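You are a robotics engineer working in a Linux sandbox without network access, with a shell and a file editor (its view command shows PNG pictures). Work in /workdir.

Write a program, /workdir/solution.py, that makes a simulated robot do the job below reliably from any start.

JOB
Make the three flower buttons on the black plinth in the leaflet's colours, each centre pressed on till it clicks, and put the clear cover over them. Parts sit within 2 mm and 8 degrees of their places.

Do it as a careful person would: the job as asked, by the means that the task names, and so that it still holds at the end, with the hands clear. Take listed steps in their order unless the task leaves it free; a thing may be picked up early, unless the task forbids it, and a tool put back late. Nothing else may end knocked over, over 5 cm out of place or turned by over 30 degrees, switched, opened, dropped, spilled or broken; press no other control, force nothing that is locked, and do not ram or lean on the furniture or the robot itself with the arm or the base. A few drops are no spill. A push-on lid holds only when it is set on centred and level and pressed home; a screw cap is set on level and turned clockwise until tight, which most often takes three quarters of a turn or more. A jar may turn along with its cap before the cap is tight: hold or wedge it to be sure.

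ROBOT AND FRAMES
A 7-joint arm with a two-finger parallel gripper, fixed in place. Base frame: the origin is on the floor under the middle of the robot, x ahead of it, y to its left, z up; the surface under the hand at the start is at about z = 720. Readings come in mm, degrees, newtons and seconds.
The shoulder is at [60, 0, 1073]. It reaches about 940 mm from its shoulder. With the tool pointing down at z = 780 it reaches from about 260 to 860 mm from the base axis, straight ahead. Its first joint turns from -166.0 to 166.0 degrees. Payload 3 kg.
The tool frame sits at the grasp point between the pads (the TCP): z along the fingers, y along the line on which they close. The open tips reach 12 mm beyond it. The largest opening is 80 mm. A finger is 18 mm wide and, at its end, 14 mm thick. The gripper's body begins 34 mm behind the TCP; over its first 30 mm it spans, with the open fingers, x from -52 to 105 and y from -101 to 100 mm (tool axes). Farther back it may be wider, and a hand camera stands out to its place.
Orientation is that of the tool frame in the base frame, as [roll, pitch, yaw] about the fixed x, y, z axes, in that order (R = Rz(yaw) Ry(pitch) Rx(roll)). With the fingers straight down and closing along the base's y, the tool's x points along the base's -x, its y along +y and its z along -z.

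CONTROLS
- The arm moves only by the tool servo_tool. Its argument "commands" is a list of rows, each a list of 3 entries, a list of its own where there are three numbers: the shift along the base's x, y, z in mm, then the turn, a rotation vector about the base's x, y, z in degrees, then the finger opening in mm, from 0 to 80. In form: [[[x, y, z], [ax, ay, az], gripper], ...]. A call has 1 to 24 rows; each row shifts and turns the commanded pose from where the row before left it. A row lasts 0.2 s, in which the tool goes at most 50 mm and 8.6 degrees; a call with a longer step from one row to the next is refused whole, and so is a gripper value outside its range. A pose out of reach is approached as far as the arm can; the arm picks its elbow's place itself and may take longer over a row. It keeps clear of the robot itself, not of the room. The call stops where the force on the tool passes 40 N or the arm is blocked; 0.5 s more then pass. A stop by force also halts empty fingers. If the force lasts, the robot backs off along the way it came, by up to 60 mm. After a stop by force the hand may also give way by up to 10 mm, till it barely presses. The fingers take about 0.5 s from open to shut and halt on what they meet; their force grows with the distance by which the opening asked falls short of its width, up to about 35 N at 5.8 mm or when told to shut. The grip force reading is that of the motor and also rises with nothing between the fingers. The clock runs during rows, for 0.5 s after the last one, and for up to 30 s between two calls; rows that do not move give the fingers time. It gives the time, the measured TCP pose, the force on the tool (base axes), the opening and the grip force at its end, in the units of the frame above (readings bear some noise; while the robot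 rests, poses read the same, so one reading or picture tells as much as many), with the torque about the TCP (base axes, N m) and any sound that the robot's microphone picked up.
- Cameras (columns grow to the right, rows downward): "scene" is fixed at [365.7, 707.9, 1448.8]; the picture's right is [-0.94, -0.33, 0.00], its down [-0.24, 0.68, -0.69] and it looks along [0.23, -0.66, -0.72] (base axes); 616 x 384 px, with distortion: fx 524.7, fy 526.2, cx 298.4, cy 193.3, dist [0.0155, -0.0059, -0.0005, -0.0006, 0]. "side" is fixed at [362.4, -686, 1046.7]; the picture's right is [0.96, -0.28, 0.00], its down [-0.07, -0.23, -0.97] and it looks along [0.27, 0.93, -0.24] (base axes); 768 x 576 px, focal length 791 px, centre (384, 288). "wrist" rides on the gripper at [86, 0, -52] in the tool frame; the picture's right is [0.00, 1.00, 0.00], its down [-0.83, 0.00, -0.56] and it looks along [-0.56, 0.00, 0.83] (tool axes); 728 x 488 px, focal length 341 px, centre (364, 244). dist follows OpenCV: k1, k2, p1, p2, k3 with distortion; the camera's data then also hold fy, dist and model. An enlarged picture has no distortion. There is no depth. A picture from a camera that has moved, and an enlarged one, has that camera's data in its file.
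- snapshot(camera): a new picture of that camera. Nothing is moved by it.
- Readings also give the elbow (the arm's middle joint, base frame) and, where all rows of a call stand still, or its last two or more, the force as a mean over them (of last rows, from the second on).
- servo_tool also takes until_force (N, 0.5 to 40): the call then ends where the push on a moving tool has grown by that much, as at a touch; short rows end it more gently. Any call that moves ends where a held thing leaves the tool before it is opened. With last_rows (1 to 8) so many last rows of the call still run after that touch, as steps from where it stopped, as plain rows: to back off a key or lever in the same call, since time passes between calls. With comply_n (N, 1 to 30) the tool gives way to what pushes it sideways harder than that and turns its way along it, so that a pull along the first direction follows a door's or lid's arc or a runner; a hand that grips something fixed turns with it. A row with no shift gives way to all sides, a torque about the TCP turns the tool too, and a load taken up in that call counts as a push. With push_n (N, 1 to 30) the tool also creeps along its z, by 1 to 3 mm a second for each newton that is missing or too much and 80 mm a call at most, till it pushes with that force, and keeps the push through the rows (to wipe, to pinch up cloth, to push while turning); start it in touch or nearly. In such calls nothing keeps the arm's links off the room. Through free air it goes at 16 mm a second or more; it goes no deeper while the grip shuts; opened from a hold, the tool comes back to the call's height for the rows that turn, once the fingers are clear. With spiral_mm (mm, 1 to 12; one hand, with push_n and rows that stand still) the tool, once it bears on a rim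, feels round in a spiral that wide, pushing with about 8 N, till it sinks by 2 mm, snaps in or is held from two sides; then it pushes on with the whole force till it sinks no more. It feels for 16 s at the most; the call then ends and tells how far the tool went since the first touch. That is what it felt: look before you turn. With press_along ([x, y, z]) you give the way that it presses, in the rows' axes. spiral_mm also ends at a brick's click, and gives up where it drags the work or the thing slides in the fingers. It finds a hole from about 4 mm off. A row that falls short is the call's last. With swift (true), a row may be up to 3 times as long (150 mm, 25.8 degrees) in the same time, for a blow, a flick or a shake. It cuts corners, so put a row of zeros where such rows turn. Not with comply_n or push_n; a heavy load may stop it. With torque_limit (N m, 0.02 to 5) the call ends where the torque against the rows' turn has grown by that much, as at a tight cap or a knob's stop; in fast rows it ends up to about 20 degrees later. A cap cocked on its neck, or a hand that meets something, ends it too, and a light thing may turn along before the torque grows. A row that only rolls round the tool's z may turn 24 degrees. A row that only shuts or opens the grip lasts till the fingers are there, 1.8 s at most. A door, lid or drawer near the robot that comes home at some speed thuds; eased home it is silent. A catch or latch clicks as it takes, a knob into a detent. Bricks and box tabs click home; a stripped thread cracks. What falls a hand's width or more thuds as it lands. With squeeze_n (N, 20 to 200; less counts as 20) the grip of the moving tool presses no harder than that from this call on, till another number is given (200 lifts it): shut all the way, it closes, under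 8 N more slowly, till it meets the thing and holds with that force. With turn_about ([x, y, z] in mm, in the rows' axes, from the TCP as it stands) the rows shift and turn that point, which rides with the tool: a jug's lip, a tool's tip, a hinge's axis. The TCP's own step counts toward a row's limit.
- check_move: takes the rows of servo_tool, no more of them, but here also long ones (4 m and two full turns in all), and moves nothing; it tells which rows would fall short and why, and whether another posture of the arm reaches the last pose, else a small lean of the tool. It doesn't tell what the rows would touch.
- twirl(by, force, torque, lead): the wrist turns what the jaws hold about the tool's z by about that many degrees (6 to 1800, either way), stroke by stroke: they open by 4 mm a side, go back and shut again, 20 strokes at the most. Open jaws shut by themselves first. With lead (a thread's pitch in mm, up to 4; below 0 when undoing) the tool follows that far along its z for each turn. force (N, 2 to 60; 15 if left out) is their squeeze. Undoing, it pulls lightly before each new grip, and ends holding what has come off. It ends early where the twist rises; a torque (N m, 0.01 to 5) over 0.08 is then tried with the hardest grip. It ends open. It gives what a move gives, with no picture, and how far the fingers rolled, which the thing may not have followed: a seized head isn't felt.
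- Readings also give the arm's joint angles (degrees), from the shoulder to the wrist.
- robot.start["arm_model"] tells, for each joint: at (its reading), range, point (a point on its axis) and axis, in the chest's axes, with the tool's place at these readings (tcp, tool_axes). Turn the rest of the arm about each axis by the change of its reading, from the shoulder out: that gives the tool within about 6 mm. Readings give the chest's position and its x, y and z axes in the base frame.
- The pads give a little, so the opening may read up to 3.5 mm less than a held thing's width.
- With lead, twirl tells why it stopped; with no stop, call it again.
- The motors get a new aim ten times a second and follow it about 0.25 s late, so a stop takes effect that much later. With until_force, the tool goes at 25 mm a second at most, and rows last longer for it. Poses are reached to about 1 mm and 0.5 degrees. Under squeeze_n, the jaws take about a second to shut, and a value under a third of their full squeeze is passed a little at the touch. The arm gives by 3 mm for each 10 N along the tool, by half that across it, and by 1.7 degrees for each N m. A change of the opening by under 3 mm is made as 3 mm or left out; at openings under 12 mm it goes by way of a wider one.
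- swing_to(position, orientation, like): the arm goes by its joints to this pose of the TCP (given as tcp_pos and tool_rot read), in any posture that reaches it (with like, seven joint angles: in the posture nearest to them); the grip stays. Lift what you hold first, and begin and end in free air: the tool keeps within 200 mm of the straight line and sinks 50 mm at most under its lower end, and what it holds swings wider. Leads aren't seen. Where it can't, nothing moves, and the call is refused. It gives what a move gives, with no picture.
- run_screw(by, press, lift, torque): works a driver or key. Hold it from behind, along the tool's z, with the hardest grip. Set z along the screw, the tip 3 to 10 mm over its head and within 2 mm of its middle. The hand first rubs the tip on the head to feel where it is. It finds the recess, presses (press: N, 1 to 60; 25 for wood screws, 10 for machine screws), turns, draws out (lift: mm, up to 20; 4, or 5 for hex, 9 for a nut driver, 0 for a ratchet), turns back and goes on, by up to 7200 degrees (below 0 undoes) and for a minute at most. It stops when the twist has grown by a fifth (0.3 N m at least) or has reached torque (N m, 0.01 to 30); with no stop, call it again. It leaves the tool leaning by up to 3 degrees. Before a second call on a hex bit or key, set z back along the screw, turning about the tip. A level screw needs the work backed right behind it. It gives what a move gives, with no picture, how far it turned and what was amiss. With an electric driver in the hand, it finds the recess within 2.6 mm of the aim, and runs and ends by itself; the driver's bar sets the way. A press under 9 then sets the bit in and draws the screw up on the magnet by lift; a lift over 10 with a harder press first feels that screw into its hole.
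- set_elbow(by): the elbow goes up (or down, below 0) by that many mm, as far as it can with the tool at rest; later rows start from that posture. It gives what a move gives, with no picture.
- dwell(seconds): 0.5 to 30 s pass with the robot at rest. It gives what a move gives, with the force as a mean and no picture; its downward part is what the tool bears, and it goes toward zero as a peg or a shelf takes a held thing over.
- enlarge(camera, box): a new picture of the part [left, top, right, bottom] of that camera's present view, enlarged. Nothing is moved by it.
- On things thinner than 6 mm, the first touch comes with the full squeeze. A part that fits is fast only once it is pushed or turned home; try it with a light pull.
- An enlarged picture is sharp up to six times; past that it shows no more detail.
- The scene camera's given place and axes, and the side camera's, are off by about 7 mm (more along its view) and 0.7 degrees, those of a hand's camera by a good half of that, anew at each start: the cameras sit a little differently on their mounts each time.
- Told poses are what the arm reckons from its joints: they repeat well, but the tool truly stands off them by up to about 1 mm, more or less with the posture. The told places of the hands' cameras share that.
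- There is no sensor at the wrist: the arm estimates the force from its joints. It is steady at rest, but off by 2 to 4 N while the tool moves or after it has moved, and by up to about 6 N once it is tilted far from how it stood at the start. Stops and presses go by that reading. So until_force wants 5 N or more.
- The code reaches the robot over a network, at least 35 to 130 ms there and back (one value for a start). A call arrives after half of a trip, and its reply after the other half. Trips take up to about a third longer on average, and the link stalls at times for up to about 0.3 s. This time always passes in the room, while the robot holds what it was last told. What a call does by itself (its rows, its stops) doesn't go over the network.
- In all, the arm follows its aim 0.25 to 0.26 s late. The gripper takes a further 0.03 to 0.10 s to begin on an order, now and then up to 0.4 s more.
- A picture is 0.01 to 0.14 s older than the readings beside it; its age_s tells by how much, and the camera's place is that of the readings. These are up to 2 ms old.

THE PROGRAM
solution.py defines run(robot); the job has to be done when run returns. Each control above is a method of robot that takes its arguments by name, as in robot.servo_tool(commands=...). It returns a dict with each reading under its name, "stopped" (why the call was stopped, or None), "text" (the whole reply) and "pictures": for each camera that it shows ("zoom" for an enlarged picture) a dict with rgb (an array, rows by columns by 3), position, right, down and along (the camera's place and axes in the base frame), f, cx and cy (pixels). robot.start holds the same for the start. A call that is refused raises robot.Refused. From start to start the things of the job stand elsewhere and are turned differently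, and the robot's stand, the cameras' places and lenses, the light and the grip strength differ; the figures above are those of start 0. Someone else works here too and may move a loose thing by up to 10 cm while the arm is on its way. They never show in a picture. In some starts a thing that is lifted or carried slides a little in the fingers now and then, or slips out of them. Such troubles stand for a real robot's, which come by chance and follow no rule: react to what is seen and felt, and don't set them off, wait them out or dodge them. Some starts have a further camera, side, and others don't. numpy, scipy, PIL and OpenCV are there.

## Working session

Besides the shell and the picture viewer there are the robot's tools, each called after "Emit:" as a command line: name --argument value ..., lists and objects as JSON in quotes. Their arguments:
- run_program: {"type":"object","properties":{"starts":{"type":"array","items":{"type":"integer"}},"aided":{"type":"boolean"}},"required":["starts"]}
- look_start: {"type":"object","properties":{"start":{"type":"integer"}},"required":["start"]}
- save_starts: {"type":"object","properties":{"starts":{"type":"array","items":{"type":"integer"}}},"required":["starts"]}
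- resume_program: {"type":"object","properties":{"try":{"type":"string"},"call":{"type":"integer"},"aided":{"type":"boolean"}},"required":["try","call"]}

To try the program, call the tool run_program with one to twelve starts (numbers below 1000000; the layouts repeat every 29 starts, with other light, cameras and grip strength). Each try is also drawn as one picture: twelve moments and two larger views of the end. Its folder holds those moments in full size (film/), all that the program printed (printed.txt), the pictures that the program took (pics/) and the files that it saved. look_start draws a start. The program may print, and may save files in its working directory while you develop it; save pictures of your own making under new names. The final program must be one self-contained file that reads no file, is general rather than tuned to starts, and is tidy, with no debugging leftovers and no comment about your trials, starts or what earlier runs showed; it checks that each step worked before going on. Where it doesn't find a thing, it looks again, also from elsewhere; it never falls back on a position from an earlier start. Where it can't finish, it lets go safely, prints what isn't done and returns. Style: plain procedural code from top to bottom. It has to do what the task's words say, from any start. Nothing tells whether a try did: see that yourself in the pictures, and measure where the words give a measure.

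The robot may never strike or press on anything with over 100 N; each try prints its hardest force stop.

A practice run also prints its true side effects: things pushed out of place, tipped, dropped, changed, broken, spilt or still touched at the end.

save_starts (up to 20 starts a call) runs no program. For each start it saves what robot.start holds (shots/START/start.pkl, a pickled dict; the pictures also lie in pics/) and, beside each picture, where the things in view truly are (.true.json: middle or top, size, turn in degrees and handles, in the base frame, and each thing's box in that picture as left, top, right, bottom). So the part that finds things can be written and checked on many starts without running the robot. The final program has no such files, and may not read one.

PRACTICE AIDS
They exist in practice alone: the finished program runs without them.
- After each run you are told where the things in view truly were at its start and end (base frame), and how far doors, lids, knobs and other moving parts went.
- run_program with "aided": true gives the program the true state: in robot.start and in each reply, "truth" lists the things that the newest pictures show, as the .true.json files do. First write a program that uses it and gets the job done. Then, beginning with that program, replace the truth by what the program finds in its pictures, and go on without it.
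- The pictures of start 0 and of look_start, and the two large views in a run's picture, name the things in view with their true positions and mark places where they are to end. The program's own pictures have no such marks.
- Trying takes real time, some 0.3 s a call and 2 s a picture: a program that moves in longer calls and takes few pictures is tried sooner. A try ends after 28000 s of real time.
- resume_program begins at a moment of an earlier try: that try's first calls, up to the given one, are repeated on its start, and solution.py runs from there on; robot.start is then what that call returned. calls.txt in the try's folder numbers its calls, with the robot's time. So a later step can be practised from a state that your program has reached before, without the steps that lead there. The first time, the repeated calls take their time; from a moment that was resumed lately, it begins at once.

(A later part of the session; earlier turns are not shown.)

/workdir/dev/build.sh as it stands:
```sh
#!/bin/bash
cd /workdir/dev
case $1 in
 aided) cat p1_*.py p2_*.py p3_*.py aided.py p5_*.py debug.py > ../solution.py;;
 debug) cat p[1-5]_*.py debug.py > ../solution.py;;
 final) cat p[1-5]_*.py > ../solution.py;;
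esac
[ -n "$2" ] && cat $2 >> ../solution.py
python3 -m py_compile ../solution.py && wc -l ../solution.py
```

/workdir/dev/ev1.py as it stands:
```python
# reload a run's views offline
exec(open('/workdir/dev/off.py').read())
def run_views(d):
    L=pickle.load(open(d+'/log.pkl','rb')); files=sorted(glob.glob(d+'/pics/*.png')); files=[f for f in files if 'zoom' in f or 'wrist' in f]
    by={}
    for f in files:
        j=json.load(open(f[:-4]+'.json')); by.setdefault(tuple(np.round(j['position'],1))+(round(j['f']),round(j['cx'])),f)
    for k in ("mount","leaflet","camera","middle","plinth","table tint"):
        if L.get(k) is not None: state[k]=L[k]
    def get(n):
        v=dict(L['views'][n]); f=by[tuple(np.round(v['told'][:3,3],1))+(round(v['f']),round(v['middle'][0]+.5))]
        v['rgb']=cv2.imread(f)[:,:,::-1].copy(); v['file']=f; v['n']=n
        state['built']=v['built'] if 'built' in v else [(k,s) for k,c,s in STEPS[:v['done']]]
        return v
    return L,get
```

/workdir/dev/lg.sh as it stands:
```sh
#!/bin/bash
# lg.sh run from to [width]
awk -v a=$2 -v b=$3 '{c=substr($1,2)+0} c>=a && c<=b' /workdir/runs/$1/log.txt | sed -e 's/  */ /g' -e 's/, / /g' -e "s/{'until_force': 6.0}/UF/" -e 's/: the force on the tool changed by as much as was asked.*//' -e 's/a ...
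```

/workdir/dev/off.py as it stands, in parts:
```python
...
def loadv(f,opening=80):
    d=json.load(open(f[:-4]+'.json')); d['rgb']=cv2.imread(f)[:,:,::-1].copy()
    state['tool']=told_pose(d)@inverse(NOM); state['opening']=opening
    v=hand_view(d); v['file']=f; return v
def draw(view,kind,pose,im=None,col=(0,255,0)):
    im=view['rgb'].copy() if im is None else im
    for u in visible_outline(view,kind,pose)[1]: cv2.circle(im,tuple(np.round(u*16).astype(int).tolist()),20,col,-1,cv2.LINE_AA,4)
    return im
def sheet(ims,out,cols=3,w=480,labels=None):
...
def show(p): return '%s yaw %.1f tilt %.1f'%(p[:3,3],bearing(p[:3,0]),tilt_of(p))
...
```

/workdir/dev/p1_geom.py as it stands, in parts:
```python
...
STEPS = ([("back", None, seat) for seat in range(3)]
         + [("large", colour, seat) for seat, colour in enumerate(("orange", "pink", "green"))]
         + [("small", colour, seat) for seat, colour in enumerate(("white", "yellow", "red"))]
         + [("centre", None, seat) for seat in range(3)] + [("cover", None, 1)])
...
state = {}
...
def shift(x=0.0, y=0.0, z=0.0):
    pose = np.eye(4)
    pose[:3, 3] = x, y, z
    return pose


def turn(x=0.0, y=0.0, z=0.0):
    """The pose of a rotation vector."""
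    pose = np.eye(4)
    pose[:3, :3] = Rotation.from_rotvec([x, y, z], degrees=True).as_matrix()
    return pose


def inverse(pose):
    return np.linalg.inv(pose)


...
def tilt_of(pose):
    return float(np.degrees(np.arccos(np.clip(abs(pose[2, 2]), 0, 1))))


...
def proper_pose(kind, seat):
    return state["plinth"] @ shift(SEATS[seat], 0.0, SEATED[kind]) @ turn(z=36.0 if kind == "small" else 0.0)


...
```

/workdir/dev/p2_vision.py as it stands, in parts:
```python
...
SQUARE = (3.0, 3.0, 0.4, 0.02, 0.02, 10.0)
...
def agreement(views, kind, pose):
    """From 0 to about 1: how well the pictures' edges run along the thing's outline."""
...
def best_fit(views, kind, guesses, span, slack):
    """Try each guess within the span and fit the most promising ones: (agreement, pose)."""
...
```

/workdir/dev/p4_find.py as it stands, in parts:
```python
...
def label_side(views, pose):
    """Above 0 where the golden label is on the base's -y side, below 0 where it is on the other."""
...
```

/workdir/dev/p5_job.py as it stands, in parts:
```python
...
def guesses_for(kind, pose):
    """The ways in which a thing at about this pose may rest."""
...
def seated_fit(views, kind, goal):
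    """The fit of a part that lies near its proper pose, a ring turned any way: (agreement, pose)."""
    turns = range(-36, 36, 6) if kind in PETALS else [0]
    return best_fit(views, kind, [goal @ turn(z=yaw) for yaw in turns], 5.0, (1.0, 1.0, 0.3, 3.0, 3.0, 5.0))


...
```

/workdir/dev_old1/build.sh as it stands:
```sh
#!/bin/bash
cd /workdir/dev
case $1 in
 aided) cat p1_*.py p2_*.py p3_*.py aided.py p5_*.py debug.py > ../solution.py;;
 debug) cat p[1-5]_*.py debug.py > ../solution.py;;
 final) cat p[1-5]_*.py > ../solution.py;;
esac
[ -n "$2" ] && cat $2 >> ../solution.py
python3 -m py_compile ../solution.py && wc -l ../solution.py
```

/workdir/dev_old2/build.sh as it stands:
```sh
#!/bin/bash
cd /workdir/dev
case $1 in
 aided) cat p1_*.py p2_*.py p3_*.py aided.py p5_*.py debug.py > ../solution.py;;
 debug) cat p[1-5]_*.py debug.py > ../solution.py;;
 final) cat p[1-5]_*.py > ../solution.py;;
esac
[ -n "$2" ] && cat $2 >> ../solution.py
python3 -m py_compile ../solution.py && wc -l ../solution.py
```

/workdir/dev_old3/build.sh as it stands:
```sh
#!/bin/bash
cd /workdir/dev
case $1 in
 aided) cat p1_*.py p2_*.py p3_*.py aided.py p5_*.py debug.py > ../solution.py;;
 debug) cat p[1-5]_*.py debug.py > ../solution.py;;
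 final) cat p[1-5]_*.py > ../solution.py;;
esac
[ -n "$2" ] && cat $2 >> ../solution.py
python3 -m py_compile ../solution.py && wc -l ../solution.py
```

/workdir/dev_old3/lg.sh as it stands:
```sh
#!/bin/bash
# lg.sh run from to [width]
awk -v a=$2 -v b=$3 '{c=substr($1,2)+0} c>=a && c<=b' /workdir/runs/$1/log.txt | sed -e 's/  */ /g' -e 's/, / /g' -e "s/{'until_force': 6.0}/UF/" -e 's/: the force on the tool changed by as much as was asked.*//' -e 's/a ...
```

Emit:
run_program --starts '[112,113,114,115,116,117,118,119,120,121]'

```text
start 112: the program ran to its end; ended at 450 s after 350 calls; force stops 0; side effects: none; picture: runs/060_start112/film.png
truly, at the start (base frame, mm): sample plinth middle [677.0, 105.0, 733.0], turned -87.0 degrees; button back middle [525.0, -19.0, 730.0], turned 145.0 degrees; large orange petal ring middle [680.0, 377.0, 742.0], turned -61.0 degrees; small white petal ring middle [780.0, 353.0, 742.0], turned -30.0 degrees; button back middle [722.0, -119.0, 730.0], turned -10.0 degrees; large pink petal ring middle [746.0, 414.0, 742.0], turned -44.0 degrees; small yellow petal ring middle [650.0, 280.0, 742.0], turned -13.0 degrees; button back middle [605.0, -94.0, 730.0], turned -115.0 degrees; large green petal ring middle [616.0, 340.0, 742.0], turned -27.0 degrees; small red petal ring middle [715.0, 317.0, 742.0], turned 4.0 degrees; clear cover middle [790.0, 99.0, 737.0], turned -82.0 degrees; button centre middle [801.0, -182.0, 725.0], turned -34.0 degrees; button centre middle [587.0, 53.0, 725.0], turned 87.0 degrees; button centre middle [676.0, -119.0, 725.0], turned 13.0 degrees; green sieve middle [580.0, -207.0, 734.0], turned -81.0 degrees; parts rail middle [665.0, -45.0, 729.0],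 turned 0.0 degrees
truly, at the end (base frame, mm): sample plinth middle [677.0, 105.0, 733.0], turned -87.0 degrees; button back middle [678.0, 105.0, 751.0], turned 165.0 degrees; large orange petal ring middle [675.0, 160.0, 751.0], turned -15.0 degrees; small white petal ring middle [675.0, 161.0, 754.0], turned 21.0 degrees; button back middle [680.0, 50.0, 751.0], turned 12.0 degrees; large pink petal ring middle [678.0, 105.0, 751.0], turned -13.0 degrees; small yellow petal ring middle [677.0, 106.0, 754.0], turned 95.0 degrees; button back middle [675.0, 160.0, 751.0], turned -44.0 degrees; large green petal ring middle [680.0, 51.0, 751.0], turned 59.0 degrees; small red petal ring middle [681.0, 49.0, 754.0], turned -51.0 degrees; clear cover middle [677.0, 105.0, 757.0], turned 93.0 degrees; button centre middle [678.0, 105.0, 761.0], turned -10.0 degrees; button centre middle [675.0, 160.0, 761.0], turned 98.0 degrees; button centre middle [680.0, 50.0, 761.0], turned 24.0 degrees; parts rail middle [665.0, -45.0, 729.0], turned 0.0 degrees; green sieve middle [580.0, -207.0, 734.0], turned -81.0 degrees

start 113: the program ran to its end; ended at 593 s after 436 calls; force stops 0; side effects: none; picture: runs/060_start113/film.png
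truly, at the start (base frame, mm): sample plinth middle [664.0, 45.0, 733.0], turned 6.0 degrees; button back middle [791.0, 144.0, 730.0], turned -88.0 degrees; large orange petal ring middle [696.0, 367.0, 742.0], turned -103.0 degrees; small white petal ring middle [755.0, 283.0, 742.0], turned -72.0 degrees; button back middle [746.0, -90.0, 730.0], turned 50.0 degrees; large pink petal ring middle [770.0, 351.0, 742.0], turned -86.0 degrees; small yellow petal ring middle [609.0, 316.0, 742.0], turned -55.0 degrees; button back middle [918.0, -27.0, 730.0], turned -1.0 degrees; large green petal ring middle [624.0, 384.0, 742.0], turned -69.0 degrees; small red petal ring middle [682.0, 300.0, 742.0], turned -38.0 degrees; clear cover middle [862.0, 178.0, 737.0], turned -97.0 degrees; button centre middle [853.0, 6.0, 725.0], turned 129.0 degrees; button centre middle [623.0, -74.0, 725.0], turned -28.0 degrees; button centre middle [739.0, 182.0, 725.0], turned 49.0 degrees; peg board middle [689.0, 335.0, 733.0], turned -103.0 degrees
truly, at the end (base frame, mm): sample plinth middle [664.0, 45.0, 733.0], turned 6.0 degrees; button back middle [664.0, 45.0, 751.0], turned -89.0 degrees; large orange petal ring middle [609.0, 38.0, 751.0], turned -138.0 degrees; small white petal ring middle [610.0, 38.0, 754.0], turned -102.0 degrees; button back middle [610.0, 39.0, 751.0], turned 70.0 degrees; large pink petal ring middle [663.0, 44.0, 751.0], turned -139.0 degrees; small yellow petal ring middle [664.0, 44.0, 754.0], turned -103.0 degrees; button back middle [718.0, 51.0, 751.0], turned 35.0 degrees; large green petal ring middle [719.0, 49.0, 751.0], turned -66.0 degrees; small red petal ring middle [719.0, 50.0, 754.0], turned -30.0 degrees; clear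 cover middle [664.0, 44.0, 757.0], turned -174.0 degrees; button centre middle [718.0, 51.0, 761.0], turned 84.0 degrees; button centre middle [664.0, 45.0, 761.0], turned -11.0 degrees; button centre middle [610.0, 39.0, 761.0], turned 36.0 degrees; parts rail middle [765.0, -45.0, 729.0], turned 0.0 degrees; green sieve middle [680.0, -207.0, 734.0], turned -81.0 degrees

start 114: the program ran to its end; ended at 424 s after 344 calls; force stops 0; side effects: none; picture: runs/060_start114/film.png
truly, at the start (base frame, mm): sample plinth middle [558.0, 16.0, 733.0], turned 15.0 degrees; button back middle [522.0, -150.0, 730.0], turned -179.0 degrees; large orange petal ring middle [649.0, 307.0, 742.0], turned -120.0 degrees; small white petal ring middle [680.0, 209.0, 742.0], turned -89.0 degrees; button back middle [765.0, -159.0, 730.0], turned -172.0 degrees; large pink petal ring middle [715.0, 270.0, 742.0], turned -103.0 degrees; small yellow petal ring middle [550.0, 284.0, 742.0], turned -72.0 degrees; button back middle [538.0, -105.0, 730.0], turned -57.0 degrees; large green petal ring middle [585.0, 344.0, 742.0], turned -86.0 degrees; small red petal ring middle [616.0, 247.0, 742.0], turned -55.0 degrees; clear cover middle [760.0, 30.0, 737.0], turned -99.0 degrees; button centre middle [795.0, -180.0, 725.0], turned 84.0 degrees; button centre middle [484.0, -125.0, 725.0], turned 36.0 degrees; button centre middle [704.0, -177.0, 725.0], turned 41.0 degrees; green sieve middle [580.0, -257.0, 734.0], turned -81.0 degrees
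truly, at the end (base frame, mm): sample plinth middle [558.0, 16.0, 733.0], turned 15.0 degrees; button back middle [559.0, 15.0, 751.0], turned -163.0 degrees; large orange petal ring middle [505.0, 0.0, 751.0], turned -130.0 degrees; small white petal ring middle [506.0, 0.0, 754.0], turned -94.0 degrees; button back middle [611.0, 30.0, 751.0], turned -159.0 degrees; large pink petal ring middle [558.0, 14.0, 751.0], turned -129.0 degrees; small yellow petal ring middle [559.0, 15.0, 754.0], turned -93.0 degrees; button back middle [506.0, 1.0, 751.0], turned -41.0 degrees; large green petal ring middle [611.0, 28.0, 751.0], turned -130.0 degrees; small red petal ring middle [612.0, 29.0, 754.0], turned -93.0 degrees; clear cover middle [559.0, 15.0, 757.0], turned -165.0 degrees; button centre middle [506.0, 1.0, 761.0], turned 90.0 degrees; button centre middle [611.0, 30.0, 761.0], turned 48.0 degrees; button centre middle [559.0, 15.0, 761.0], turned 86.0 degrees; parts rail middle [665.0, -95.0, 729.0], turned 0.0 degrees; peg board middle [633.0, 279.0, 733.0], turned -120.0 degrees

start 115: the program ran to its end; ended at 454 s after 351 calls; force stops 0; side effects: none; picture: runs/060_start115/film.png
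truly, at the start (base frame, mm): sample plinth middle [560.0, 115.0, 733.0], turned -75.0 degrees; button back middle [572.0, -99.0, 730.0], turned -50.0 degrees; large orange petal ring middle [603.0, 367.0, 742.0], turned -105.0 degrees; small white petal ring middle [657.0, 281.0, 742.0], turned -74.0 degrees; button back middle [699.0, 157.0, 730.0], turned -135.0 degrees; large pink petal ring middle [675.0, 348.0, 742.0], turned -88.0 degrees; small yellow petal ring middle [513.0, 320.0, 742.0], turned -57.0 degrees; button back middle [650.0, -105.0, 730.0], turned 101.0 degrees; large green petal ring middle [531.0, 387.0, 742.0], turned -71.0 degrees; small red petal ring middle [585.0, 300.0, 742.0], turned -40.0 degrees; clear cover middle [775.0, 88.0, 737.0], turned -98.0 degrees; button centre middle [654.0, 148.0, 725.0], turned -158.0 degrees; button centre middle [684.0, 59.0, 725.0], turned 42.0 degrees; button centre middle [442.0, -94.0, 725.0], turned 52.0 degrees; peg board middle [594.0, 336.0, 733.0], turned -105.0 degrees
truly, at the end (base frame, mm): sample plinth middle [560.0, 115.0, 733.0], turned -75.0 degrees; button back middle [545.0, 169.0, 751.0], turned -29.0 degrees; large orange petal ring middle [546.0, 168.0, 751.0], turned -74.0 degrees; small white petal ring middle [547.0, 169.0, 754.0], turned 34.0 degrees; button back middle [574.0, 63.0, 751.0], turned -136.0 degrees; large pink petal ring middle [560.0, 115.0, 751.0], turned -2.0 degrees; small yellow petal ring middle [560.0, 115.0, 754.0], turned 34.0 degrees; button back middle [559.0, 115.0, 751.0], turned -179.0 degrees; large green petal ring middle [573.0, 62.0, 751.0], turned -145.0 degrees; small red petal ring middle [574.0, 62.0, 754.0], turned -110.0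 degrees; clear cover middle [559.0, 115.0, 757.0], turned 105.0 degrees; button centre middle [574.0, 63.0, 761.0], turned -159.0 degrees; button centre middle [545.0, 169.0, 761.0], turned 50.0 degrees; button centre middle [559.0, 115.0, 761.0], turned 77.0 degrees; parts rail middle [691.0, -61.0, 729.0], turned 4.0 degrees; green sieve middle [580.0, -207.0, 734.0], turned -81.0 degrees

start 116: the program ran to its end; ended at 594 s after 424 calls; force stops 0; side effects: none; picture: runs/060_start116/film.png
truly, at the start (base frame, mm): sample plinth middle [544.0, 162.0, 733.0], turned 0.0 degrees; button back middle [706.0, 70.0, 730.0], turned -160.0 degrees; large orange petal ring middle [598.0, 338.0, 742.0], turned -87.0 degrees; small white petal ring middle [678.0, 273.0, 742.0], turned -56.0 degrees; button back middle [639.0, 46.0, 730.0], turned 107.0 degrees; large pink petal ring middle [674.0, 342.0, 742.0], turned -70.0 degrees; small yellow petal ring middle [528.0, 265.0, 742.0], turned -39.0 degrees; button back middle [745.0, -133.0, 730.0], turned -66.0 degrees; large green petal ring middle [524.0, 334.0, 742.0], turned -53.0 degrees; small red petal ring middle [603.0, 269.0, 742.0], turned -22.0 degrees; clear cover middle [774.0, 109.0, 737.0], turned -86.0 degrees; button centre middle [782.0, -63.0, 725.0], turned -152.0 degrees; button centre middle [671.0, -112.0, 725.0], turned -86.0 degrees; button centre middle [825.0, -109.0, 725.0], turned -112.0 degrees; green sieve middle [580.0, -207.0, 734.0], turned -81.0 degrees; parts rail middle [665.0, -45.0, 729.0], turned 0.0 degrees
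truly, at the end (base frame, mm): sample plinth middle [544.0, 162.0, 733.0], turned 0.0 degrees; button back middle [599.0, 162.0, 751.0], turned -136.0 degrees; large orange petal ring middle [487.0, 161.0, 751.0], turned -144.0 degrees; small white petal ring middle [488.0, 161.0, 754.0], turned -108.0 degrees; button back middle [488.0, 162.0, 751.0], turned 122.0 degrees; large pink petal ring middle [543.0, 160.0, 751.0], turned -72.0 degrees; small yellow petal ring middle [544.0, 161.0, 754.0], turned -36.0 degrees; button back middle [543.0, 162.0, 751.0], turned -34.0 degrees; large green petal ring middle [599.0, 161.0, 751.0], turned -72.0 degrees; small red petal ring middle [600.0, 162.0, 754.0], turned -37.0 degrees; clear cover middle [543.0, 161.0, 757.0], turned -180.0 degrees; button centre middle [543.0, 162.0, 761.0], turned -134.0 degrees; button centre middle [599.0, 162.0, 761.0], turned -68.0 degrees; button centre middle [488.0, 162.0, 761.0], turned -146.0 degrees; peg board middle [600.0, 305.0, 733.0], turned -87.0 degrees; parts rail middle [665.0, -45.0, 729.0], turned 0.0 degrees

start 117: the program ran to its end; ended at 266 s after 110 calls; force stops 0; side effects: none; picture: runs/060_start117/film.png
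truly, at the start (base frame, mm): sample plinth middle [588.0, 104.0, 733.0], turned 120.0 degrees; button back middle [804.0, -44.0, 730.0], turned -98.0 degrees; large orange petal ring middle [589.0, 375.0, 742.0], turned -62.0 degrees; small white petal ring middle [689.0, 350.0, 742.0], turned -31.0 degrees; button back middle [591.0, -87.0, 730.0], turned -117.0 degrees; large pink petal ring middle [656.0, 411.0, 742.0], turned -45.0 degrees; small yellow petal ring middle [557.0, 279.0, 742.0], turned -14.0 degrees; button back middle [802.0, -150.0, 730.0], turned 88.0 degrees; large green petal ring middle [524.0, 340.0, 742.0], turned -28.0 degrees; small red petal ring middle [623.0, 315.0, 742.0], turned 3.0 degrees; clear cover middle [774.0, 116.0, 737.0], turned -79.0 degrees; button centre middle [771.0, -133.0, 725.0], turned 82.0 degrees; button centre middle [507.0, -43.0, 725.0], turned -105.0 degrees; button centre middle [466.0, 47.0, 725.0], turned -14.0 degrees; green sieve middle [580.0, -207.0, 734.0], turned -81.0 degrees; orange sieve middle [580.0, -327.0, 734.0], turned -96.0 degrees
truly, at the end (base frame, mm): sample plinth middle [588.0, 104.0, 733.0], turned 120.0 degrees; button back middle [804.0, -44.0, 730.0], turned -98.0 degrees; large orange petal ring middle [589.0, 375.0, 742.0], turned -62.0 degrees; small white petal ring middle [689.0, 350.0, 742.0], turned -31.0 degrees; button back middle [591.0, -87.0, 730.0], turned -117.0 degrees; large pink petal ring middle [656.0, 411.0, 742.0], turned -45.0 degrees; small yellow petal ring middle [557.0, 279.0, 742.0], turned -14.0 degrees; button back middle [802.0, -150.0, 730.0], turned 88.0 degrees; large green petal ring middle [524.0, 340.0, 742.0], turned -28.0 degrees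; small red petal ring middle [623.0, 315.0, 742.0], turned 3.0 degrees; clear cover middle [774.0, 116.0, 737.0], turned -79.0 degrees; button centre middle [771.0, -133.0, 725.0], turned 82.0 degrees; button centre middle [507.0, -43.0, 725.0], turned -105.0 degrees; button centre middle [466.0, 47.0, 725.0], turned -14.0 degrees; green sieve middle [580.0, -207.0, 734.0], turned -81.0 degrees; parts rail middle [665.0, -45.0, 729.0], turned 0.0 degrees
Not done: button 1: back
Not done: button 2: back
Not done: button 3: back
Not done: button 1: large orange ring
Not done: button 2: large pink ring
Not done: button 3: large green ring
Not done: button 1: small white ring
Not done: button 2: small yellow ring
Not done: button 3: small red ring
Not done: button 1: centre
Not done: button 2: centre
Not done: button 3: centre
Not done: the cover

start 118: the program ran to its end; ended at 505 s after 372 calls; force stops 0; side effects: none; picture: runs/060_start118/film.png
truly, at the start (base frame, mm): sample plinth middle [761.0, 124.0, 733.0], turned -4.0 degrees; button back middle [561.0, -46.0, 730.0], turned 47.0 degrees; large orange petal ring middle [709.0, 417.0, 742.0], turned -68.0 degrees; small white petal ring middle [805.0, 381.0, 742.0], turned -37.0 degrees; button back middle [765.0, 238.0, 730.0], turned 143.0 degrees; large pink petal ring middle [778.0, 445.0, 742.0], turned -51.0 degrees; small yellow petal ring middle [666.0, 325.0, 742.0], turned -20.0 degrees; button back middle [805.0, 0.0, 730.0], turned 38.0 degrees; large green petal ring middle [640.0, 389.0, 742.0], turned -34.0 degrees; small red petal ring middle [735.0, 353.0, 742.0], turned -3.0 degrees; clear cover middle [583.0, 148.0, 737.0], turned -93.0 degrees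; button centre middle [719.0, 216.0, 725.0], turned 105.0 degrees; button centre middle [863.0, 42.0, 725.0], turned -18.0 degrees; button centre middle [824.0, 200.0, 725.0], turned -25.0 degrees; parts rail middle [739.0, 32.0, 729.0], turned 2.0 degrees; green sieve middle [630.0, -157.0, 734.0], turned -81.0 degrees
truly, at the end (base frame, mm): sample plinth middle [761.0, 124.0, 733.0], turned -4.0 degrees; button back middle [706.0, 128.0, 751.0], turned 64.0 degrees; large orange petal ring middle [705.0, 127.0, 751.0], turned -76.0 degrees; small white petal ring middle [706.0, 127.0, 754.0], turned -39.0 degrees; button back middle [816.0, 120.0, 751.0], turned 132.0 degrees; large pink petal ring middle [760.0, 123.0, 751.0], turned -77.0 degrees; small yellow petal ring middle [761.0, 123.0, 754.0], turned -41.0 degrees; button back middle [761.0, 124.0, 751.0], turned 135.0 degrees; large green petal ring middle [816.0, 119.0, 751.0], turned -75.0 degrees; small red petal ring middle [817.0, 120.0, 754.0], turned -40.0 degrees; clear cover middle [760.0, 124.0, 757.0], turned 176.0 degrees; button centre middle [816.0, 120.0, 761.0], turned 71.0 degrees; button centre middle [706.0, 128.0, 761.0], turned -10.0 degrees; button centre middle [761.0, 124.0, 761.0], turned -29.0 degrees; parts rail middle [739.0, 32.0, 729.0], turned 2.0 degrees; green sieve middle [630.0, -157.0, 734.0], turned -81.0 degrees

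start 119: the program ran to its end; ended at 608 s after 416 calls; force stops 0; side effects: none; picture: runs/060_start119/film.png
truly, at the start (base frame, mm): sample plinth middle [698.0, 102.0, 733.0], turned -91.0 degrees; button back middle [697.0, -130.0, 730.0], turned 171.0 degrees; large orange petal ring middle [715.0, 322.0, 742.0], turned -87.0 degrees; small white petal ring middle [794.0, 257.0, 742.0], turned -56.0 degrees; button back middle [595.0, 30.0, 730.0], turned -75.0 degrees; large pink petal ring middle [790.0, 326.0, 742.0], turned -70.0 degrees; small yellow petal ring middle [645.0, 248.0, 742.0], turned -39.0 degrees; button back middle [591.0, -21.0, 730.0], turned -40.0 degrees; large green petal ring middle [641.0, 318.0, 742.0], turned -53.0 degrees; small red petal ring middle [720.0, 253.0, 742.0], turned -22.0 degrees; clear cover middle [806.0, 85.0, 737.0], turned -95.0 degrees; button centre middle [474.0, 92.0, 725.0], turned 80.0 degrees; button centre middle [550.0, 34.0, 725.0], turned 68.0 degrees; button centre middle [694.0, -112.0, 725.0], turned -66.0 degrees
truly, at the end (base frame, mm): sample plinth middle [698.0, 102.0, 733.0], turned -91.0 degrees; button back middle [698.0, 47.0, 751.0], turned -95.0 degrees; large orange petal ring middle [699.0, 155.0, 751.0], turned -90.0 degrees; small white petal ring middle [699.0, 157.0, 754.0], turned 18.0 degrees; button back middle [699.0, 102.0, 751.0], turned -65.0 degrees; large pink petal ring middle [700.0, 102.0, 751.0], turned -19.0 degrees; small yellow petal ring middle [700.0, 102.0, 754.0], turned 18.0 degrees; button back middle [699.0, 157.0, 751.0], turned -30.0 degrees; large green petal ring middle [699.0, 46.0, 751.0], turned -19.0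 degrees; small red petal ring middle [699.0, 47.0, 754.0], turned 17.0 degrees; clear cover middle [699.0, 98.0, 761.0], turned -90.0 degrees; button centre middle [699.0, 102.0, 761.0], turned 79.0 degrees; button centre middle [698.0, 47.0, 761.0], turned 68.0 degrees; button centre middle [699.0, 157.0, 761.0], turned 10.0 degrees; parts rail middle [715.0, -45.0, 729.0], turned 0.0 degrees; green sieve middle [630.0, -207.0, 734.0], turned -81.0 degrees

start 120: the program ran to its end; ended at 665 s after 448 calls; force stops 0; side effects: none; picture: runs/060_start120/film.png
truly, at the start (base frame, mm): sample plinth middle [695.0, 10.0, 733.0], turned -90.0 degrees; button back middle [823.0, -170.0, 730.0], turned 102.0 degrees; large orange petal ring middle [733.0, 224.0, 742.0], turned -88.0 degrees; small white petal ring middle [811.0, 158.0, 742.0], turned -57.0 degrees; button back middle [587.0, 125.0, 730.0], turned 115.0 degrees; large pink petal ring middle [808.0, 227.0, 742.0], turned -71.0 degrees; small yellow petal ring middle [661.0, 152.0, 742.0], turned -40.0 degrees; button back middle [713.0, -188.0, 730.0], turned -48.0 degrees; large green petal ring middle [659.0, 222.0, 742.0], turned -54.0 degrees; small red petal ring middle [736.0, 155.0, 742.0], turned -23.0 degrees; clear cover middle [820.0, 10.0, 737.0], turned -92.0 degrees; button centre middle [549.0, 19.0, 725.0], turned 176.0 degrees; button centre middle [617.0, -79.0, 725.0], turned -157.0 degrees; button centre middle [760.0, 38.0, 725.0], turned 160.0 degrees
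truly, at the end (base frame, mm): sample plinth middle [695.0, 10.0, 733.0], turned -90.0 degrees; button back middle [695.0, 9.0, 751.0], turned 115.0 degrees; large orange petal ring middle [697.0, 64.0, 751.0], turned -20.0 degrees; small white petal ring middle [697.0, 65.0, 754.0], turned 16.0 degrees; button back middle [695.0, -46.0, 751.0], turned 73.0 degrees; large pink petal ring middle [696.0, 10.0, 751.0], turned 53.0 degrees; small yellow petal ring middle [696.0, 9.0, 754.0], turned 18.0 degrees; button back middle [696.0, 65.0, 751.0], turned 34.0 degrees; large green petal ring middle [697.0, -46.0, 751.0], turned -18.0 degrees; small red petal ring middle [696.0, -46.0, 754.0], turned -54.0 degrees; clear cover middle [696.0, 9.0, 757.0], turned -90.0 degrees; button centre middle [695.0, -46.0, 761.0], turned 176.0 degrees; button centre middle [695.0, 9.0, 761.0], turned -151.0 degrees; button centre middle [696.0, 65.0, 761.0], turned 169.0 degrees; parts rail middle [715.0, -145.0, 729.0], turned 0.0 degrees; green sieve middle [630.0, -307.0, 734.0], turned -81.0 degrees

start 121: the program ran to its end; ended at 441 s after 350 calls; force stops 0; side effects: none; picture: runs/060_start121/film.png
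truly, at the start (base frame, mm): sample plinth middle [699.0, 56.0, 733.0], turned -91.0 degrees; button back middle [626.0, -23.0, 730.0], turned 57.0 degrees; large orange petal ring middle [650.0, 326.0, 742.0], turned -91.0 degrees; small white petal ring middle [725.0, 256.0, 742.0], turned -60.0 degrees; button back middle [606.0, 92.0, 730.0], turned 8.0 degrees; large pink petal ring middle [726.0, 325.0, 742.0], turned -74.0 degrees; small yellow petal ring middle [575.0, 258.0, 742.0], turned -43.0 degrees; button back middle [579.0, 186.0, 730.0], turned 88.0 degrees; large green petal ring middle [576.0, 327.0, 742.0], turned -57.0 degrees; small red petal ring middle [650.0, 257.0, 742.0], turned -26.0 degrees; clear cover middle [817.0, 32.0, 737.0], turned -92.0 degrees; button centre middle [765.0, -139.0, 725.0], turned 140.0 degrees; button centre middle [619.0, -141.0, 725.0], turned 138.0 degrees; button centre middle [595.0, -85.0, 725.0], turned 112.0 degrees; peg board middle [650.0, 293.0, 733.0], turned -91.0 degrees
truly, at the end (base frame, mm): sample plinth middle [699.0, 56.0, 733.0], turned -91.0 degrees; button back middle [701.0, 110.0, 751.0], turned 73.0 degrees; large orange petal ring middle [701.0, 109.0, 751.0], turned -90.0 degrees; small white petal ring middle [701.0, 110.0, 754.0], turned 18.0 degrees; button back middle [700.0, 56.0, 751.0], turned 9.0 degrees; large pink petal ring middle [701.0, 55.0, 751.0], turned -18.0 degrees; small yellow petal ring middle [701.0, 56.0, 754.0], turned 18.0 degrees; button back middle [699.0, 1.0, 751.0], turned 76.0 degrees; large green petal ring middle [700.0, 0.0, 751.0], turned -18.0 degrees; small red petal ring middle [700.0, 1.0, 754.0], turned 16.0 degrees; clear cover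 middle [699.0, 55.0, 757.0], turned -91.0 degrees; button centre middle [701.0, 110.0, 761.0], turned -124.0 degrees; button centre middle [700.0, 56.0, 761.0], turned 129.0 degrees; button centre middle [699.0, 1.0, 761.0], turned 127.0 degrees; parts rail middle [715.0, -95.0, 729.0], turned 0.0 degrees; green sieve middle [630.0, -257.0, 734.0], turned -81.0 degrees
```

```bash
cd /workdir/dev; ./build.sh debug; tail -45 ../runs/060_start119/calls.txt | awk '{printf "%s:%s:%s ", $1,$2,substr($4,1,3)}'; ls ../runs/060_start119/pics | grep png | tail -22 | tr '\n' ' '
```

```text
1982 ../solution.py
372:534.8:enl 373:538.8:ser 374:538.8:enl 375:560.4:ser 376:560.6:enl 377:561.8:ser 378:562.7:ser 379:565.3:ser 380:566.7:ser 381:567.9:ser 382:569.0:ser 383:571.0:ser 384:571.1:enl 385:571.8:enl 386:573.1:ser 387:574.1:ser 388:575.8:ser 389:578.5:ser 390:579.9:ser 391:580.7:ser 392:582.1:ser 393:582.2:enl 394:582.8:enl 395:584.2:ser 396:585.2:ser 397:586.1:ser 398:587.1:ser 399:589.2:ser 400:591.4:ser 401:593.2:ser 402:595.0:ser 403:595.1:enl 404:598.5:ser 405:598.6:enl 406:599.2:enl 407:599.4:enl 408:601.1:ser 409:601.2:enl 410:601.9:enl 411:602.1:enl 412:603.8:ser 413:603.9:enl 414:604.5:enl 415:604.8:enl 416:607.7:ser 399_zoom.png 405_zoom.png 407_zoom.png 409_zoom.png 413_zoom.png 415_zoom.png 417_zoom.png 420_zoom.png 428_zoom.png 429_zoom.png 437_zoom.png 438_zoom.png 448_zoom.png 450_zoom.png 451_zoom.png 452_zoom.png 454_zoom.png 455_zoom.png 456_zoom.png 458_zoom.png 459_zoom.png 460_zoom.png 
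```

Emit:
run_program --starts '[117,119]' --aided true

```text
start 117: the program ran to its end; ended at 539 s after 398 calls; force stops 0; side effects: none; picture: runs/061_start117/film.png
truly, at the start (base frame, mm): sample plinth middle [588.0, 104.0, 733.0], turned 120.0 degrees; button back middle [804.0, -44.0, 730.0], turned -98.0 degrees; large orange petal ring middle [589.0, 375.0, 742.0], turned -62.0 degrees; small white petal ring middle [689.0, 350.0, 742.0], turned -31.0 degrees; button back middle [591.0, -87.0, 730.0], turned -117.0 degrees; large pink petal ring middle [656.0, 411.0, 742.0], turned -45.0 degrees; small yellow petal ring middle [557.0, 279.0, 742.0], turned -14.0 degrees; button back middle [802.0, -150.0, 730.0], turned 88.0 degrees; large green petal ring middle [524.0, 340.0, 742.0], turned -28.0 degrees; small red petal ring middle [623.0, 315.0, 742.0], turned 3.0 degrees; clear cover middle [774.0, 116.0, 737.0], turned -79.0 degrees; button centre middle [771.0, -133.0, 725.0], turned 82.0 degrees; button centre middle [507.0, -43.0, 725.0], turned -105.0 degrees; button centre middle [466.0, 47.0, 725.0], turned -14.0 degrees; green sieve middle [580.0, -207.0, 734.0], turned -81.0 degrees; orange sieve middle [580.0, -327.0, 734.0], turned -96.0 degrees
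truly, at the end (base frame, mm): sample plinth middle [589.0, 104.0, 733.0], turned 120.0 degrees; button back middle [589.0, 104.0, 751.0], turned -90.0 degrees; large orange petal ring middle [617.0, 55.0, 751.0], turned -97.0 degrees; small white petal ring middle [616.0, 56.0, 754.0], turned -132.0 degrees; button back middle [616.0, 57.0, 751.0], turned -174.0 degrees; large pink petal ring middle [587.0, 104.0, 751.0], turned -170.0 degrees; small yellow petal ring middle [588.0, 104.0, 754.0], turned -134.0 degrees; button back middle [561.0, 152.0, 751.0], turned 107.0 degrees; large green petal ring middle [561.0, 152.0, 751.0], turned -96.0 degrees; small red petal ring middle [562.0, 152.0, 754.0], turned -60.0 degrees; clear cover middle [589.0, 104.0, 757.0], turned -60.0 degrees; button centre middle [561.0, 152.0, 761.0], turned 101.0 degrees; button centre middle [616.0, 57.0, 761.0], turned -97.0 degrees; button centre middle [589.0, 104.0, 761.0], turned -16.0 degrees; peg board middle [605.0, 347.0, 733.0], turned -62.0 degrees; parts rail middle [665.0, -45.0, 729.0], turned 0.0 degrees

start 119: the program ran to its end; ended at 460 s after 370 calls; force stops 0; side effects: none; picture: runs/061_start119/film.png
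truly, at the start (base frame, mm): sample plinth middle [698.0, 102.0, 733.0], turned -91.0 degrees; button back middle [697.0, -130.0, 730.0], turned 171.0 degrees; large orange petal ring middle [715.0, 322.0, 742.0], turned -87.0 degrees; small white petal ring middle [794.0, 257.0, 742.0], turned -56.0 degrees; button back middle [595.0, 30.0, 730.0], turned -75.0 degrees; large pink petal ring middle [790.0, 326.0, 742.0], turned -70.0 degrees; small yellow petal ring middle [645.0, 248.0, 742.0], turned -39.0 degrees; button back middle [591.0, -21.0, 730.0], turned -40.0 degrees; large green petal ring middle [641.0, 318.0, 742.0], turned -53.0 degrees; small red petal ring middle [720.0, 253.0, 742.0], turned -22.0 degrees; clear cover middle [806.0, 85.0, 737.0], turned -95.0 degrees; button centre middle [474.0, 92.0, 725.0], turned 80.0 degrees; button centre middle [550.0, 34.0, 725.0], turned 68.0 degrees; button centre middle [694.0, -112.0, 725.0], turned -66.0 degrees
truly, at the end (base frame, mm): sample plinth middle [698.0, 102.0, 733.0], turned -91.0 degrees; button back middle [698.0, 47.0, 751.0], turned -97.0 degrees; large orange petal ring middle [699.0, 155.0, 751.0], turned -90.0 degrees; small white petal ring middle [700.0, 157.0, 754.0], turned 18.0 degrees; button back middle [698.0, 101.0, 751.0], turned -71.0 degrees; large pink petal ring middle [699.0, 101.0, 751.0], turned -17.0 degrees; small yellow petal ring middle [699.0, 102.0, 754.0], turned 18.0 degrees; button back middle [699.0, 157.0, 751.0], turned -25.0 degrees; large green petal ring middle [699.0, 46.0, 751.0], turned -19.0 degrees; small red petal ring middle [699.0, 47.0, 754.0], turned 17.0 degrees; clear cover middle [697.0, 101.0, 757.0], turned -91.0 degrees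; button centre middle [699.0, 157.0, 761.0], turned 80.0 degrees; button centre middle [698.0, 101.0, 761.0], turned 68.0 degrees; button centre middle [698.0, 47.0, 761.0], turned 3.0 degrees; parts rail middle [715.0, -45.0, 729.0], turned 0.0 degrees; green sieve middle [630.0, -207.0, 734.0], turned -81.0 degrees
```

```bash
cd /workdir/dev && python3 sm.py 061 | cut -c1-220; ./lg.sh 061_start117 0 60 150 | grep -E "SURVEY|agree" | head -24
```

```text
061_start117 L1 done 13 cpu 70 t539 snaps3 OK13 y2 | 34:surv 51:surv 356:draw 360:pick-cover
061_start119 L3 done 13 cpu 45 t460 snaps3 OK13 y2 | 144:ins-large 158:ins-large 168:STOP
[13 16s] SURVEY plinth [588.1 104.79 746.69] yaw -60.1 tilt 0.0 False [('b' 592 -87) ('b' 806 -44) ('b' 803 -150) ('lo' 588 376) ('lp' 654 412) ('lg' 
[34 69s] SURVEY plinth [560.52 152.36 746.94] yaw 119.9 tilt 0.0 False [('b' 592 -86) ('b' 806 -43) ('b' 803 -150) ('lo' 587 376) ('lp' 653 412) ('lg'
[51 110s] SURVEY plinth [588.02 104.59 747.44] yaw 119.9 tilt 0.0 False [('b' 592 -87) ('b' 805 -43) ('b' 803 -150) ('lo' 588 377) ('lp' 654 412) ('lg
```

```bash
cd /workdir/dev && sed -n '/^def label_side/,/^def find_covers/p;/^def misses_at/,/^def survey/p' p4_find.py; sed -n '/^def agreement/,/^def /p;/^def seats_outline/,/^def /p;/^def plinth_outline/,/^def /p' p2_vision.py | head -50; cat > q17.py <<'E'
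exec(open('/workdir/dev/ev1.py').read())
L,get=run_views('/workdir/runs/061_start117'); ns=sorted(L['views']); print([n for n in ns if n<62])
T=shift(588,104,747)@turn(z=120); ims=[]
for lo in (13,34,51):
    vs=[get(n) for n in [n for n in ns if n>lo][:2]]
    s,p=best_fit(vs,'plinth',guesses_for('plinth',T),6.0,SQUARE)
    print(lo,'%.2f'%s,show(p),'label %.3f'%label_side(vs,p),'seats',['%.2f'%agreement([v],'seats',p) for v in vs],['%.2f'%agreement([v],'seats',p@turn(z=180)) for v in vs],['%.2f'%agreement([v],'plinth',p) for v in vs])
    if lo!=34: ims+=[draw(v,'seats',p) for v in vs]
sheet(ims,'t.png',2,560)
E
python3 q17.py
```

```text
def label_side(views, pose):
    """Above 0 where the golden label is on the base's -y side, below 0 where it is on the other."""
    golden = []
    for side in (-1, 1):
        spots = apply(pose, line((-30, side * BASE[1], -16.5), (30, side * BASE[1], -16.5), 3.0)[:, :3])
        facing = [view for view in views if side * unit(view["pose"][:3, 3] - spots.mean(0)) @ pose[:3, 1] > 0.2]
        golden.append(max([np.median(tint(colours).sum(1)) - 0.11 for colours in colours_at(facing, spots)], default=0.0))
    return golden[0] - golden[1]


def find_plinths(views, field):
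    scores, yaws = outline_scores(field, seats_outline(np.array([0, 0, 1000.0])), np.arange(0, 360, 1.5))
    poses = [fit(views, "plinth", pose, SQUARE, (2.0, 1.5)) for pose in peaks(scores, yaws, TABLE + PLINTH_TOP, 20, 8)]
    return sorted(((agreement(views, "plinth", pose), pose) for pose in poses), key=lambda pair: -pair[0])


def find_covers(field):
def misses_at(kind, pose):
    """How often a thing of this kind was looked for there in vain."""
    return sum(kind == other and apart(pose, place) < 10.0 for other, place in state["misses"])


def likeliest(kind, found):
    """The poses of the finds, best first, without the parts already seated."""
    seated = [proper_pose(*part) for part in state["built"]] if kind != "plinth" else []
    ranked = sorted(found, key=lambda pair: -pair[0] * 0.6 ** misses_at(kind, pair[1]))
    return [pose for _, pose in ranked if all(apart(pose, part) > 22.0 for part in seated)]


def survey(views=None):
def seats_outline(eye):
    """On each seat the hole or the widest part, a ring as it was last seen to be turned."""
    edges = []
    for seat, x in enumerate(SEATS):
        kind = "large" if seat in state["turns"] else next((kind for kind in ("large", "back") if (kind, seat) in state["built"]), None)
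        pose = shift(x, 0, SEATED.get(kind, 0.0)) @ turn(z=state["turns"].get(seat, 0.0))
        own = outline(kind, apply(inverse(pose), eye)) if kind else circle(HOLE_RADIUS, 0.0, 36, -1.0)
        edges.append(np.c_[apply(pose, own[:, :3]), own[:, 3:6] @ pose[:3, :3].T, own[:, 6]])
    return np.vstack(edges)


def plinth_outline(eye):
def plinth_outline(eye):
    """The seats, and the step's upper edges where no part hides them."""
    step = rectangle(STEP[0], STEP[1], 0.0, 3.0)
    for seat, x in enumerate(SEATS):
        if ("large", seat) in state["built"]:
            step = step[~behind_cylinder(step[:, :3] - [x, 0, 0], eye - [x, 0, 0], 21.0, 3.0, 10.0)]
    return np.vstack([step, seats_outline(eye)])


def cover_outline(eye):
def agreement(views, kind, pose):
    """From 0 to about 1: how well the pictures' edges run along the thing's outline."""
    votes, count = 0.0, 0
    for view in views:
        _, pixels, normals, signs = visible_outline(view, kind, pose)
        if len(pixels):
            vote = (sample(field_of(view, kind, pose[:3, 3], 0.15), pixels) * doubled(normals)).sum(1)
            if kind == "cover":
                right, left = sample(tones(view, kind), pixels + np.array([-3.0, 3.0])[:, None, None] * normals)[..., 0]
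                vote *= signs * (left - right) >= 0.0
            votes, count = votes + vote.sum() + 0.25 * len(vote) * (kind == "centre" and socket_sign(view, pose)), count + len(vote)
    return float(votes / max(count, 20))


def best_shift(views, kind, pose, span, step):
[3, 5, 7, 9, 11, 13, 15, 17, 20, 22, 24, 26, 30, 32, 34, 37, 39, 41, 43, 45, 47, 49, 51, 54, 56, 58, 60]
13 0.63 [587.18 103.9  748.34] yaw 119.9 tilt 0.0 label 0.223 seats ['0.92', '0.22'] ['0.92', '0.22'] ['0.75', '0.52']
34 0.72 [587.34 103.93 748.67] yaw 119.8 tilt 0.0 label 0.210 seats ['0.40', '0.84'] ['0.40', '0.84'] ['0.66', '0.77']
51 0.70 [587.25 104.1  748.36] yaw 119.9 tilt 0.0 label 0.218 seats ['0.41', '0.93'] ['0.41', '0.93'] ['0.61', '0.78']
```

View /workdir/dev/t.png

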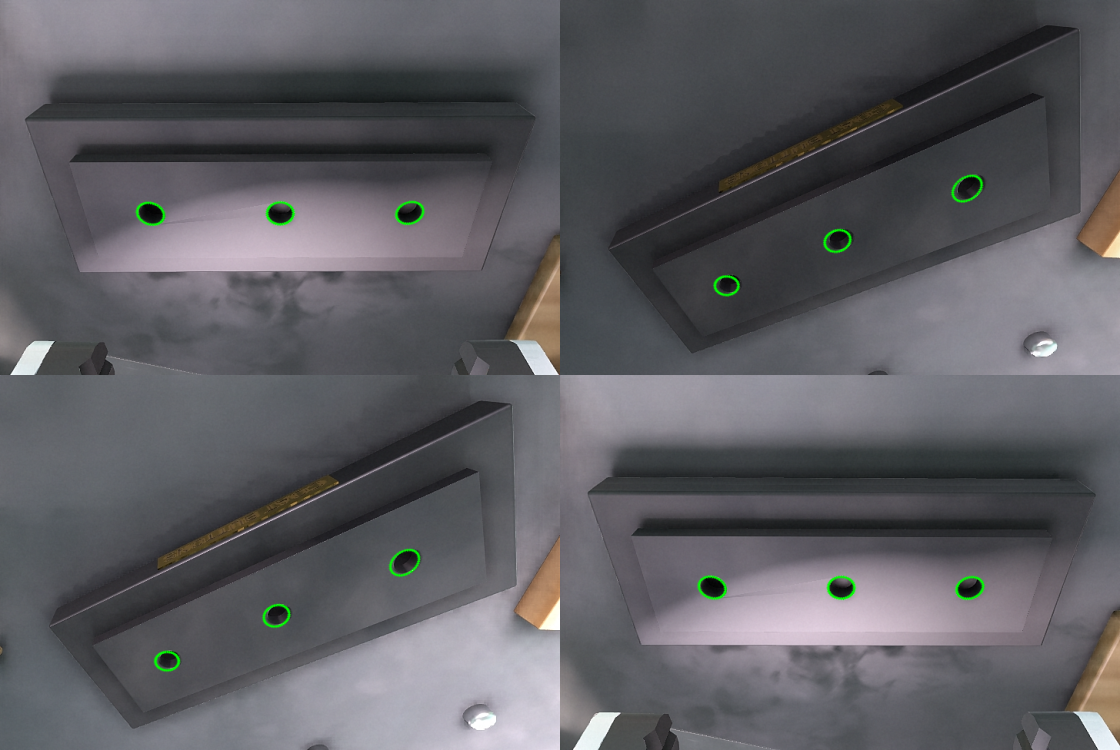

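```bash
cd /workdir/dev && cat > q18.py <<'E'
exec(open('/workdir/dev/ev1.py').read())
L,get=run_views('/workdir/runs/061_start119')
state['built']=[(k,s) for k,c,s in STEPS[:-1]]; state['plinth']=shift(698.3,102,747)@turn(z=-91); ims=[]
G=proper_pose('cover',1)
def test(v,name):
    s,p=seated_fit([v],'cover',G); print(name,'seated_fit %.2f'%s,(inverse(G)@p)[:3,3],'tilt %.1f'%tilt_of(p))
    for nm,H in (('seat',G),('end+',G@shift(4,0,3)@turn(y=2)),('end-',G@shift(-4,0,3)@turn(y=-2)),('side+',G@shift(0,4,3)@turn(x=-6.4)),('side-',G@shift(0,-4,3)@turn(x=6.4))):
        s,q=best_fit([v],'cover',[H],2.0,(1,1,0.3,0.3,0.3,1)); print('    ',nm,'%.2f'%s,(inverse(G)@q)[:3,3],end='')
    print(); ims.append(draw(v,'cover',p))
for n in (448,454): test(loadv('/workdir/runs/060_start119/pics/%d_zoom.png'%n,64 if n==448 else 80),n)
ns=sorted(L['views']); f=[x for x in L['fits'] if x[0]=='sits_right' and x[1]=='cover'][-1]; test(get(f[4][-1]),'good')
state['built']=[(k,s) for k,c,s in STEPS[:-1]]
sheet(ims,'t.png',2,560)
E
python3 q18.py
```

```text
448 seated_fit 0.62 [2.34 1.05 0.26] tilt 0.5
     seat 0.61 [2.24 1.09 0.11]     end+ 0.78 [3.21 0.22 2.93]     end- 0.54 [-1.83  0.24  3.04]     side+ 0.51 [2.03 1.53 2.97]     side- 0.43 [ 2.38 -4.44  3.08]
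454 seated_fit 0.65 [4.58 2.27 0.04] tilt 1.1
     seat 0.60 [-1.88  2.13  0.14]     end+ 0.78 [3.33 0.17 3.47]     end- 0.61 [-2.07 -0.42  2.98]     side+ 0.64 [1.78 2.56 3.03]     side- 0.64 [ 0.61 -1.55  3.28]
good seated_fit 0.66 [ 0.56 -1.09 -0.56] tilt 0.5
     seat 0.65 [ 0.57 -1.14 -0.52]     end+ 0.44 [2.34 0.31 3.03]     end- 0.42 [-1.56 -2.13  3.03]     side+ 0.49 [-0.3   1.48  2.77]     side- 0.30 [ 1.58 -2.96  2.95]
```

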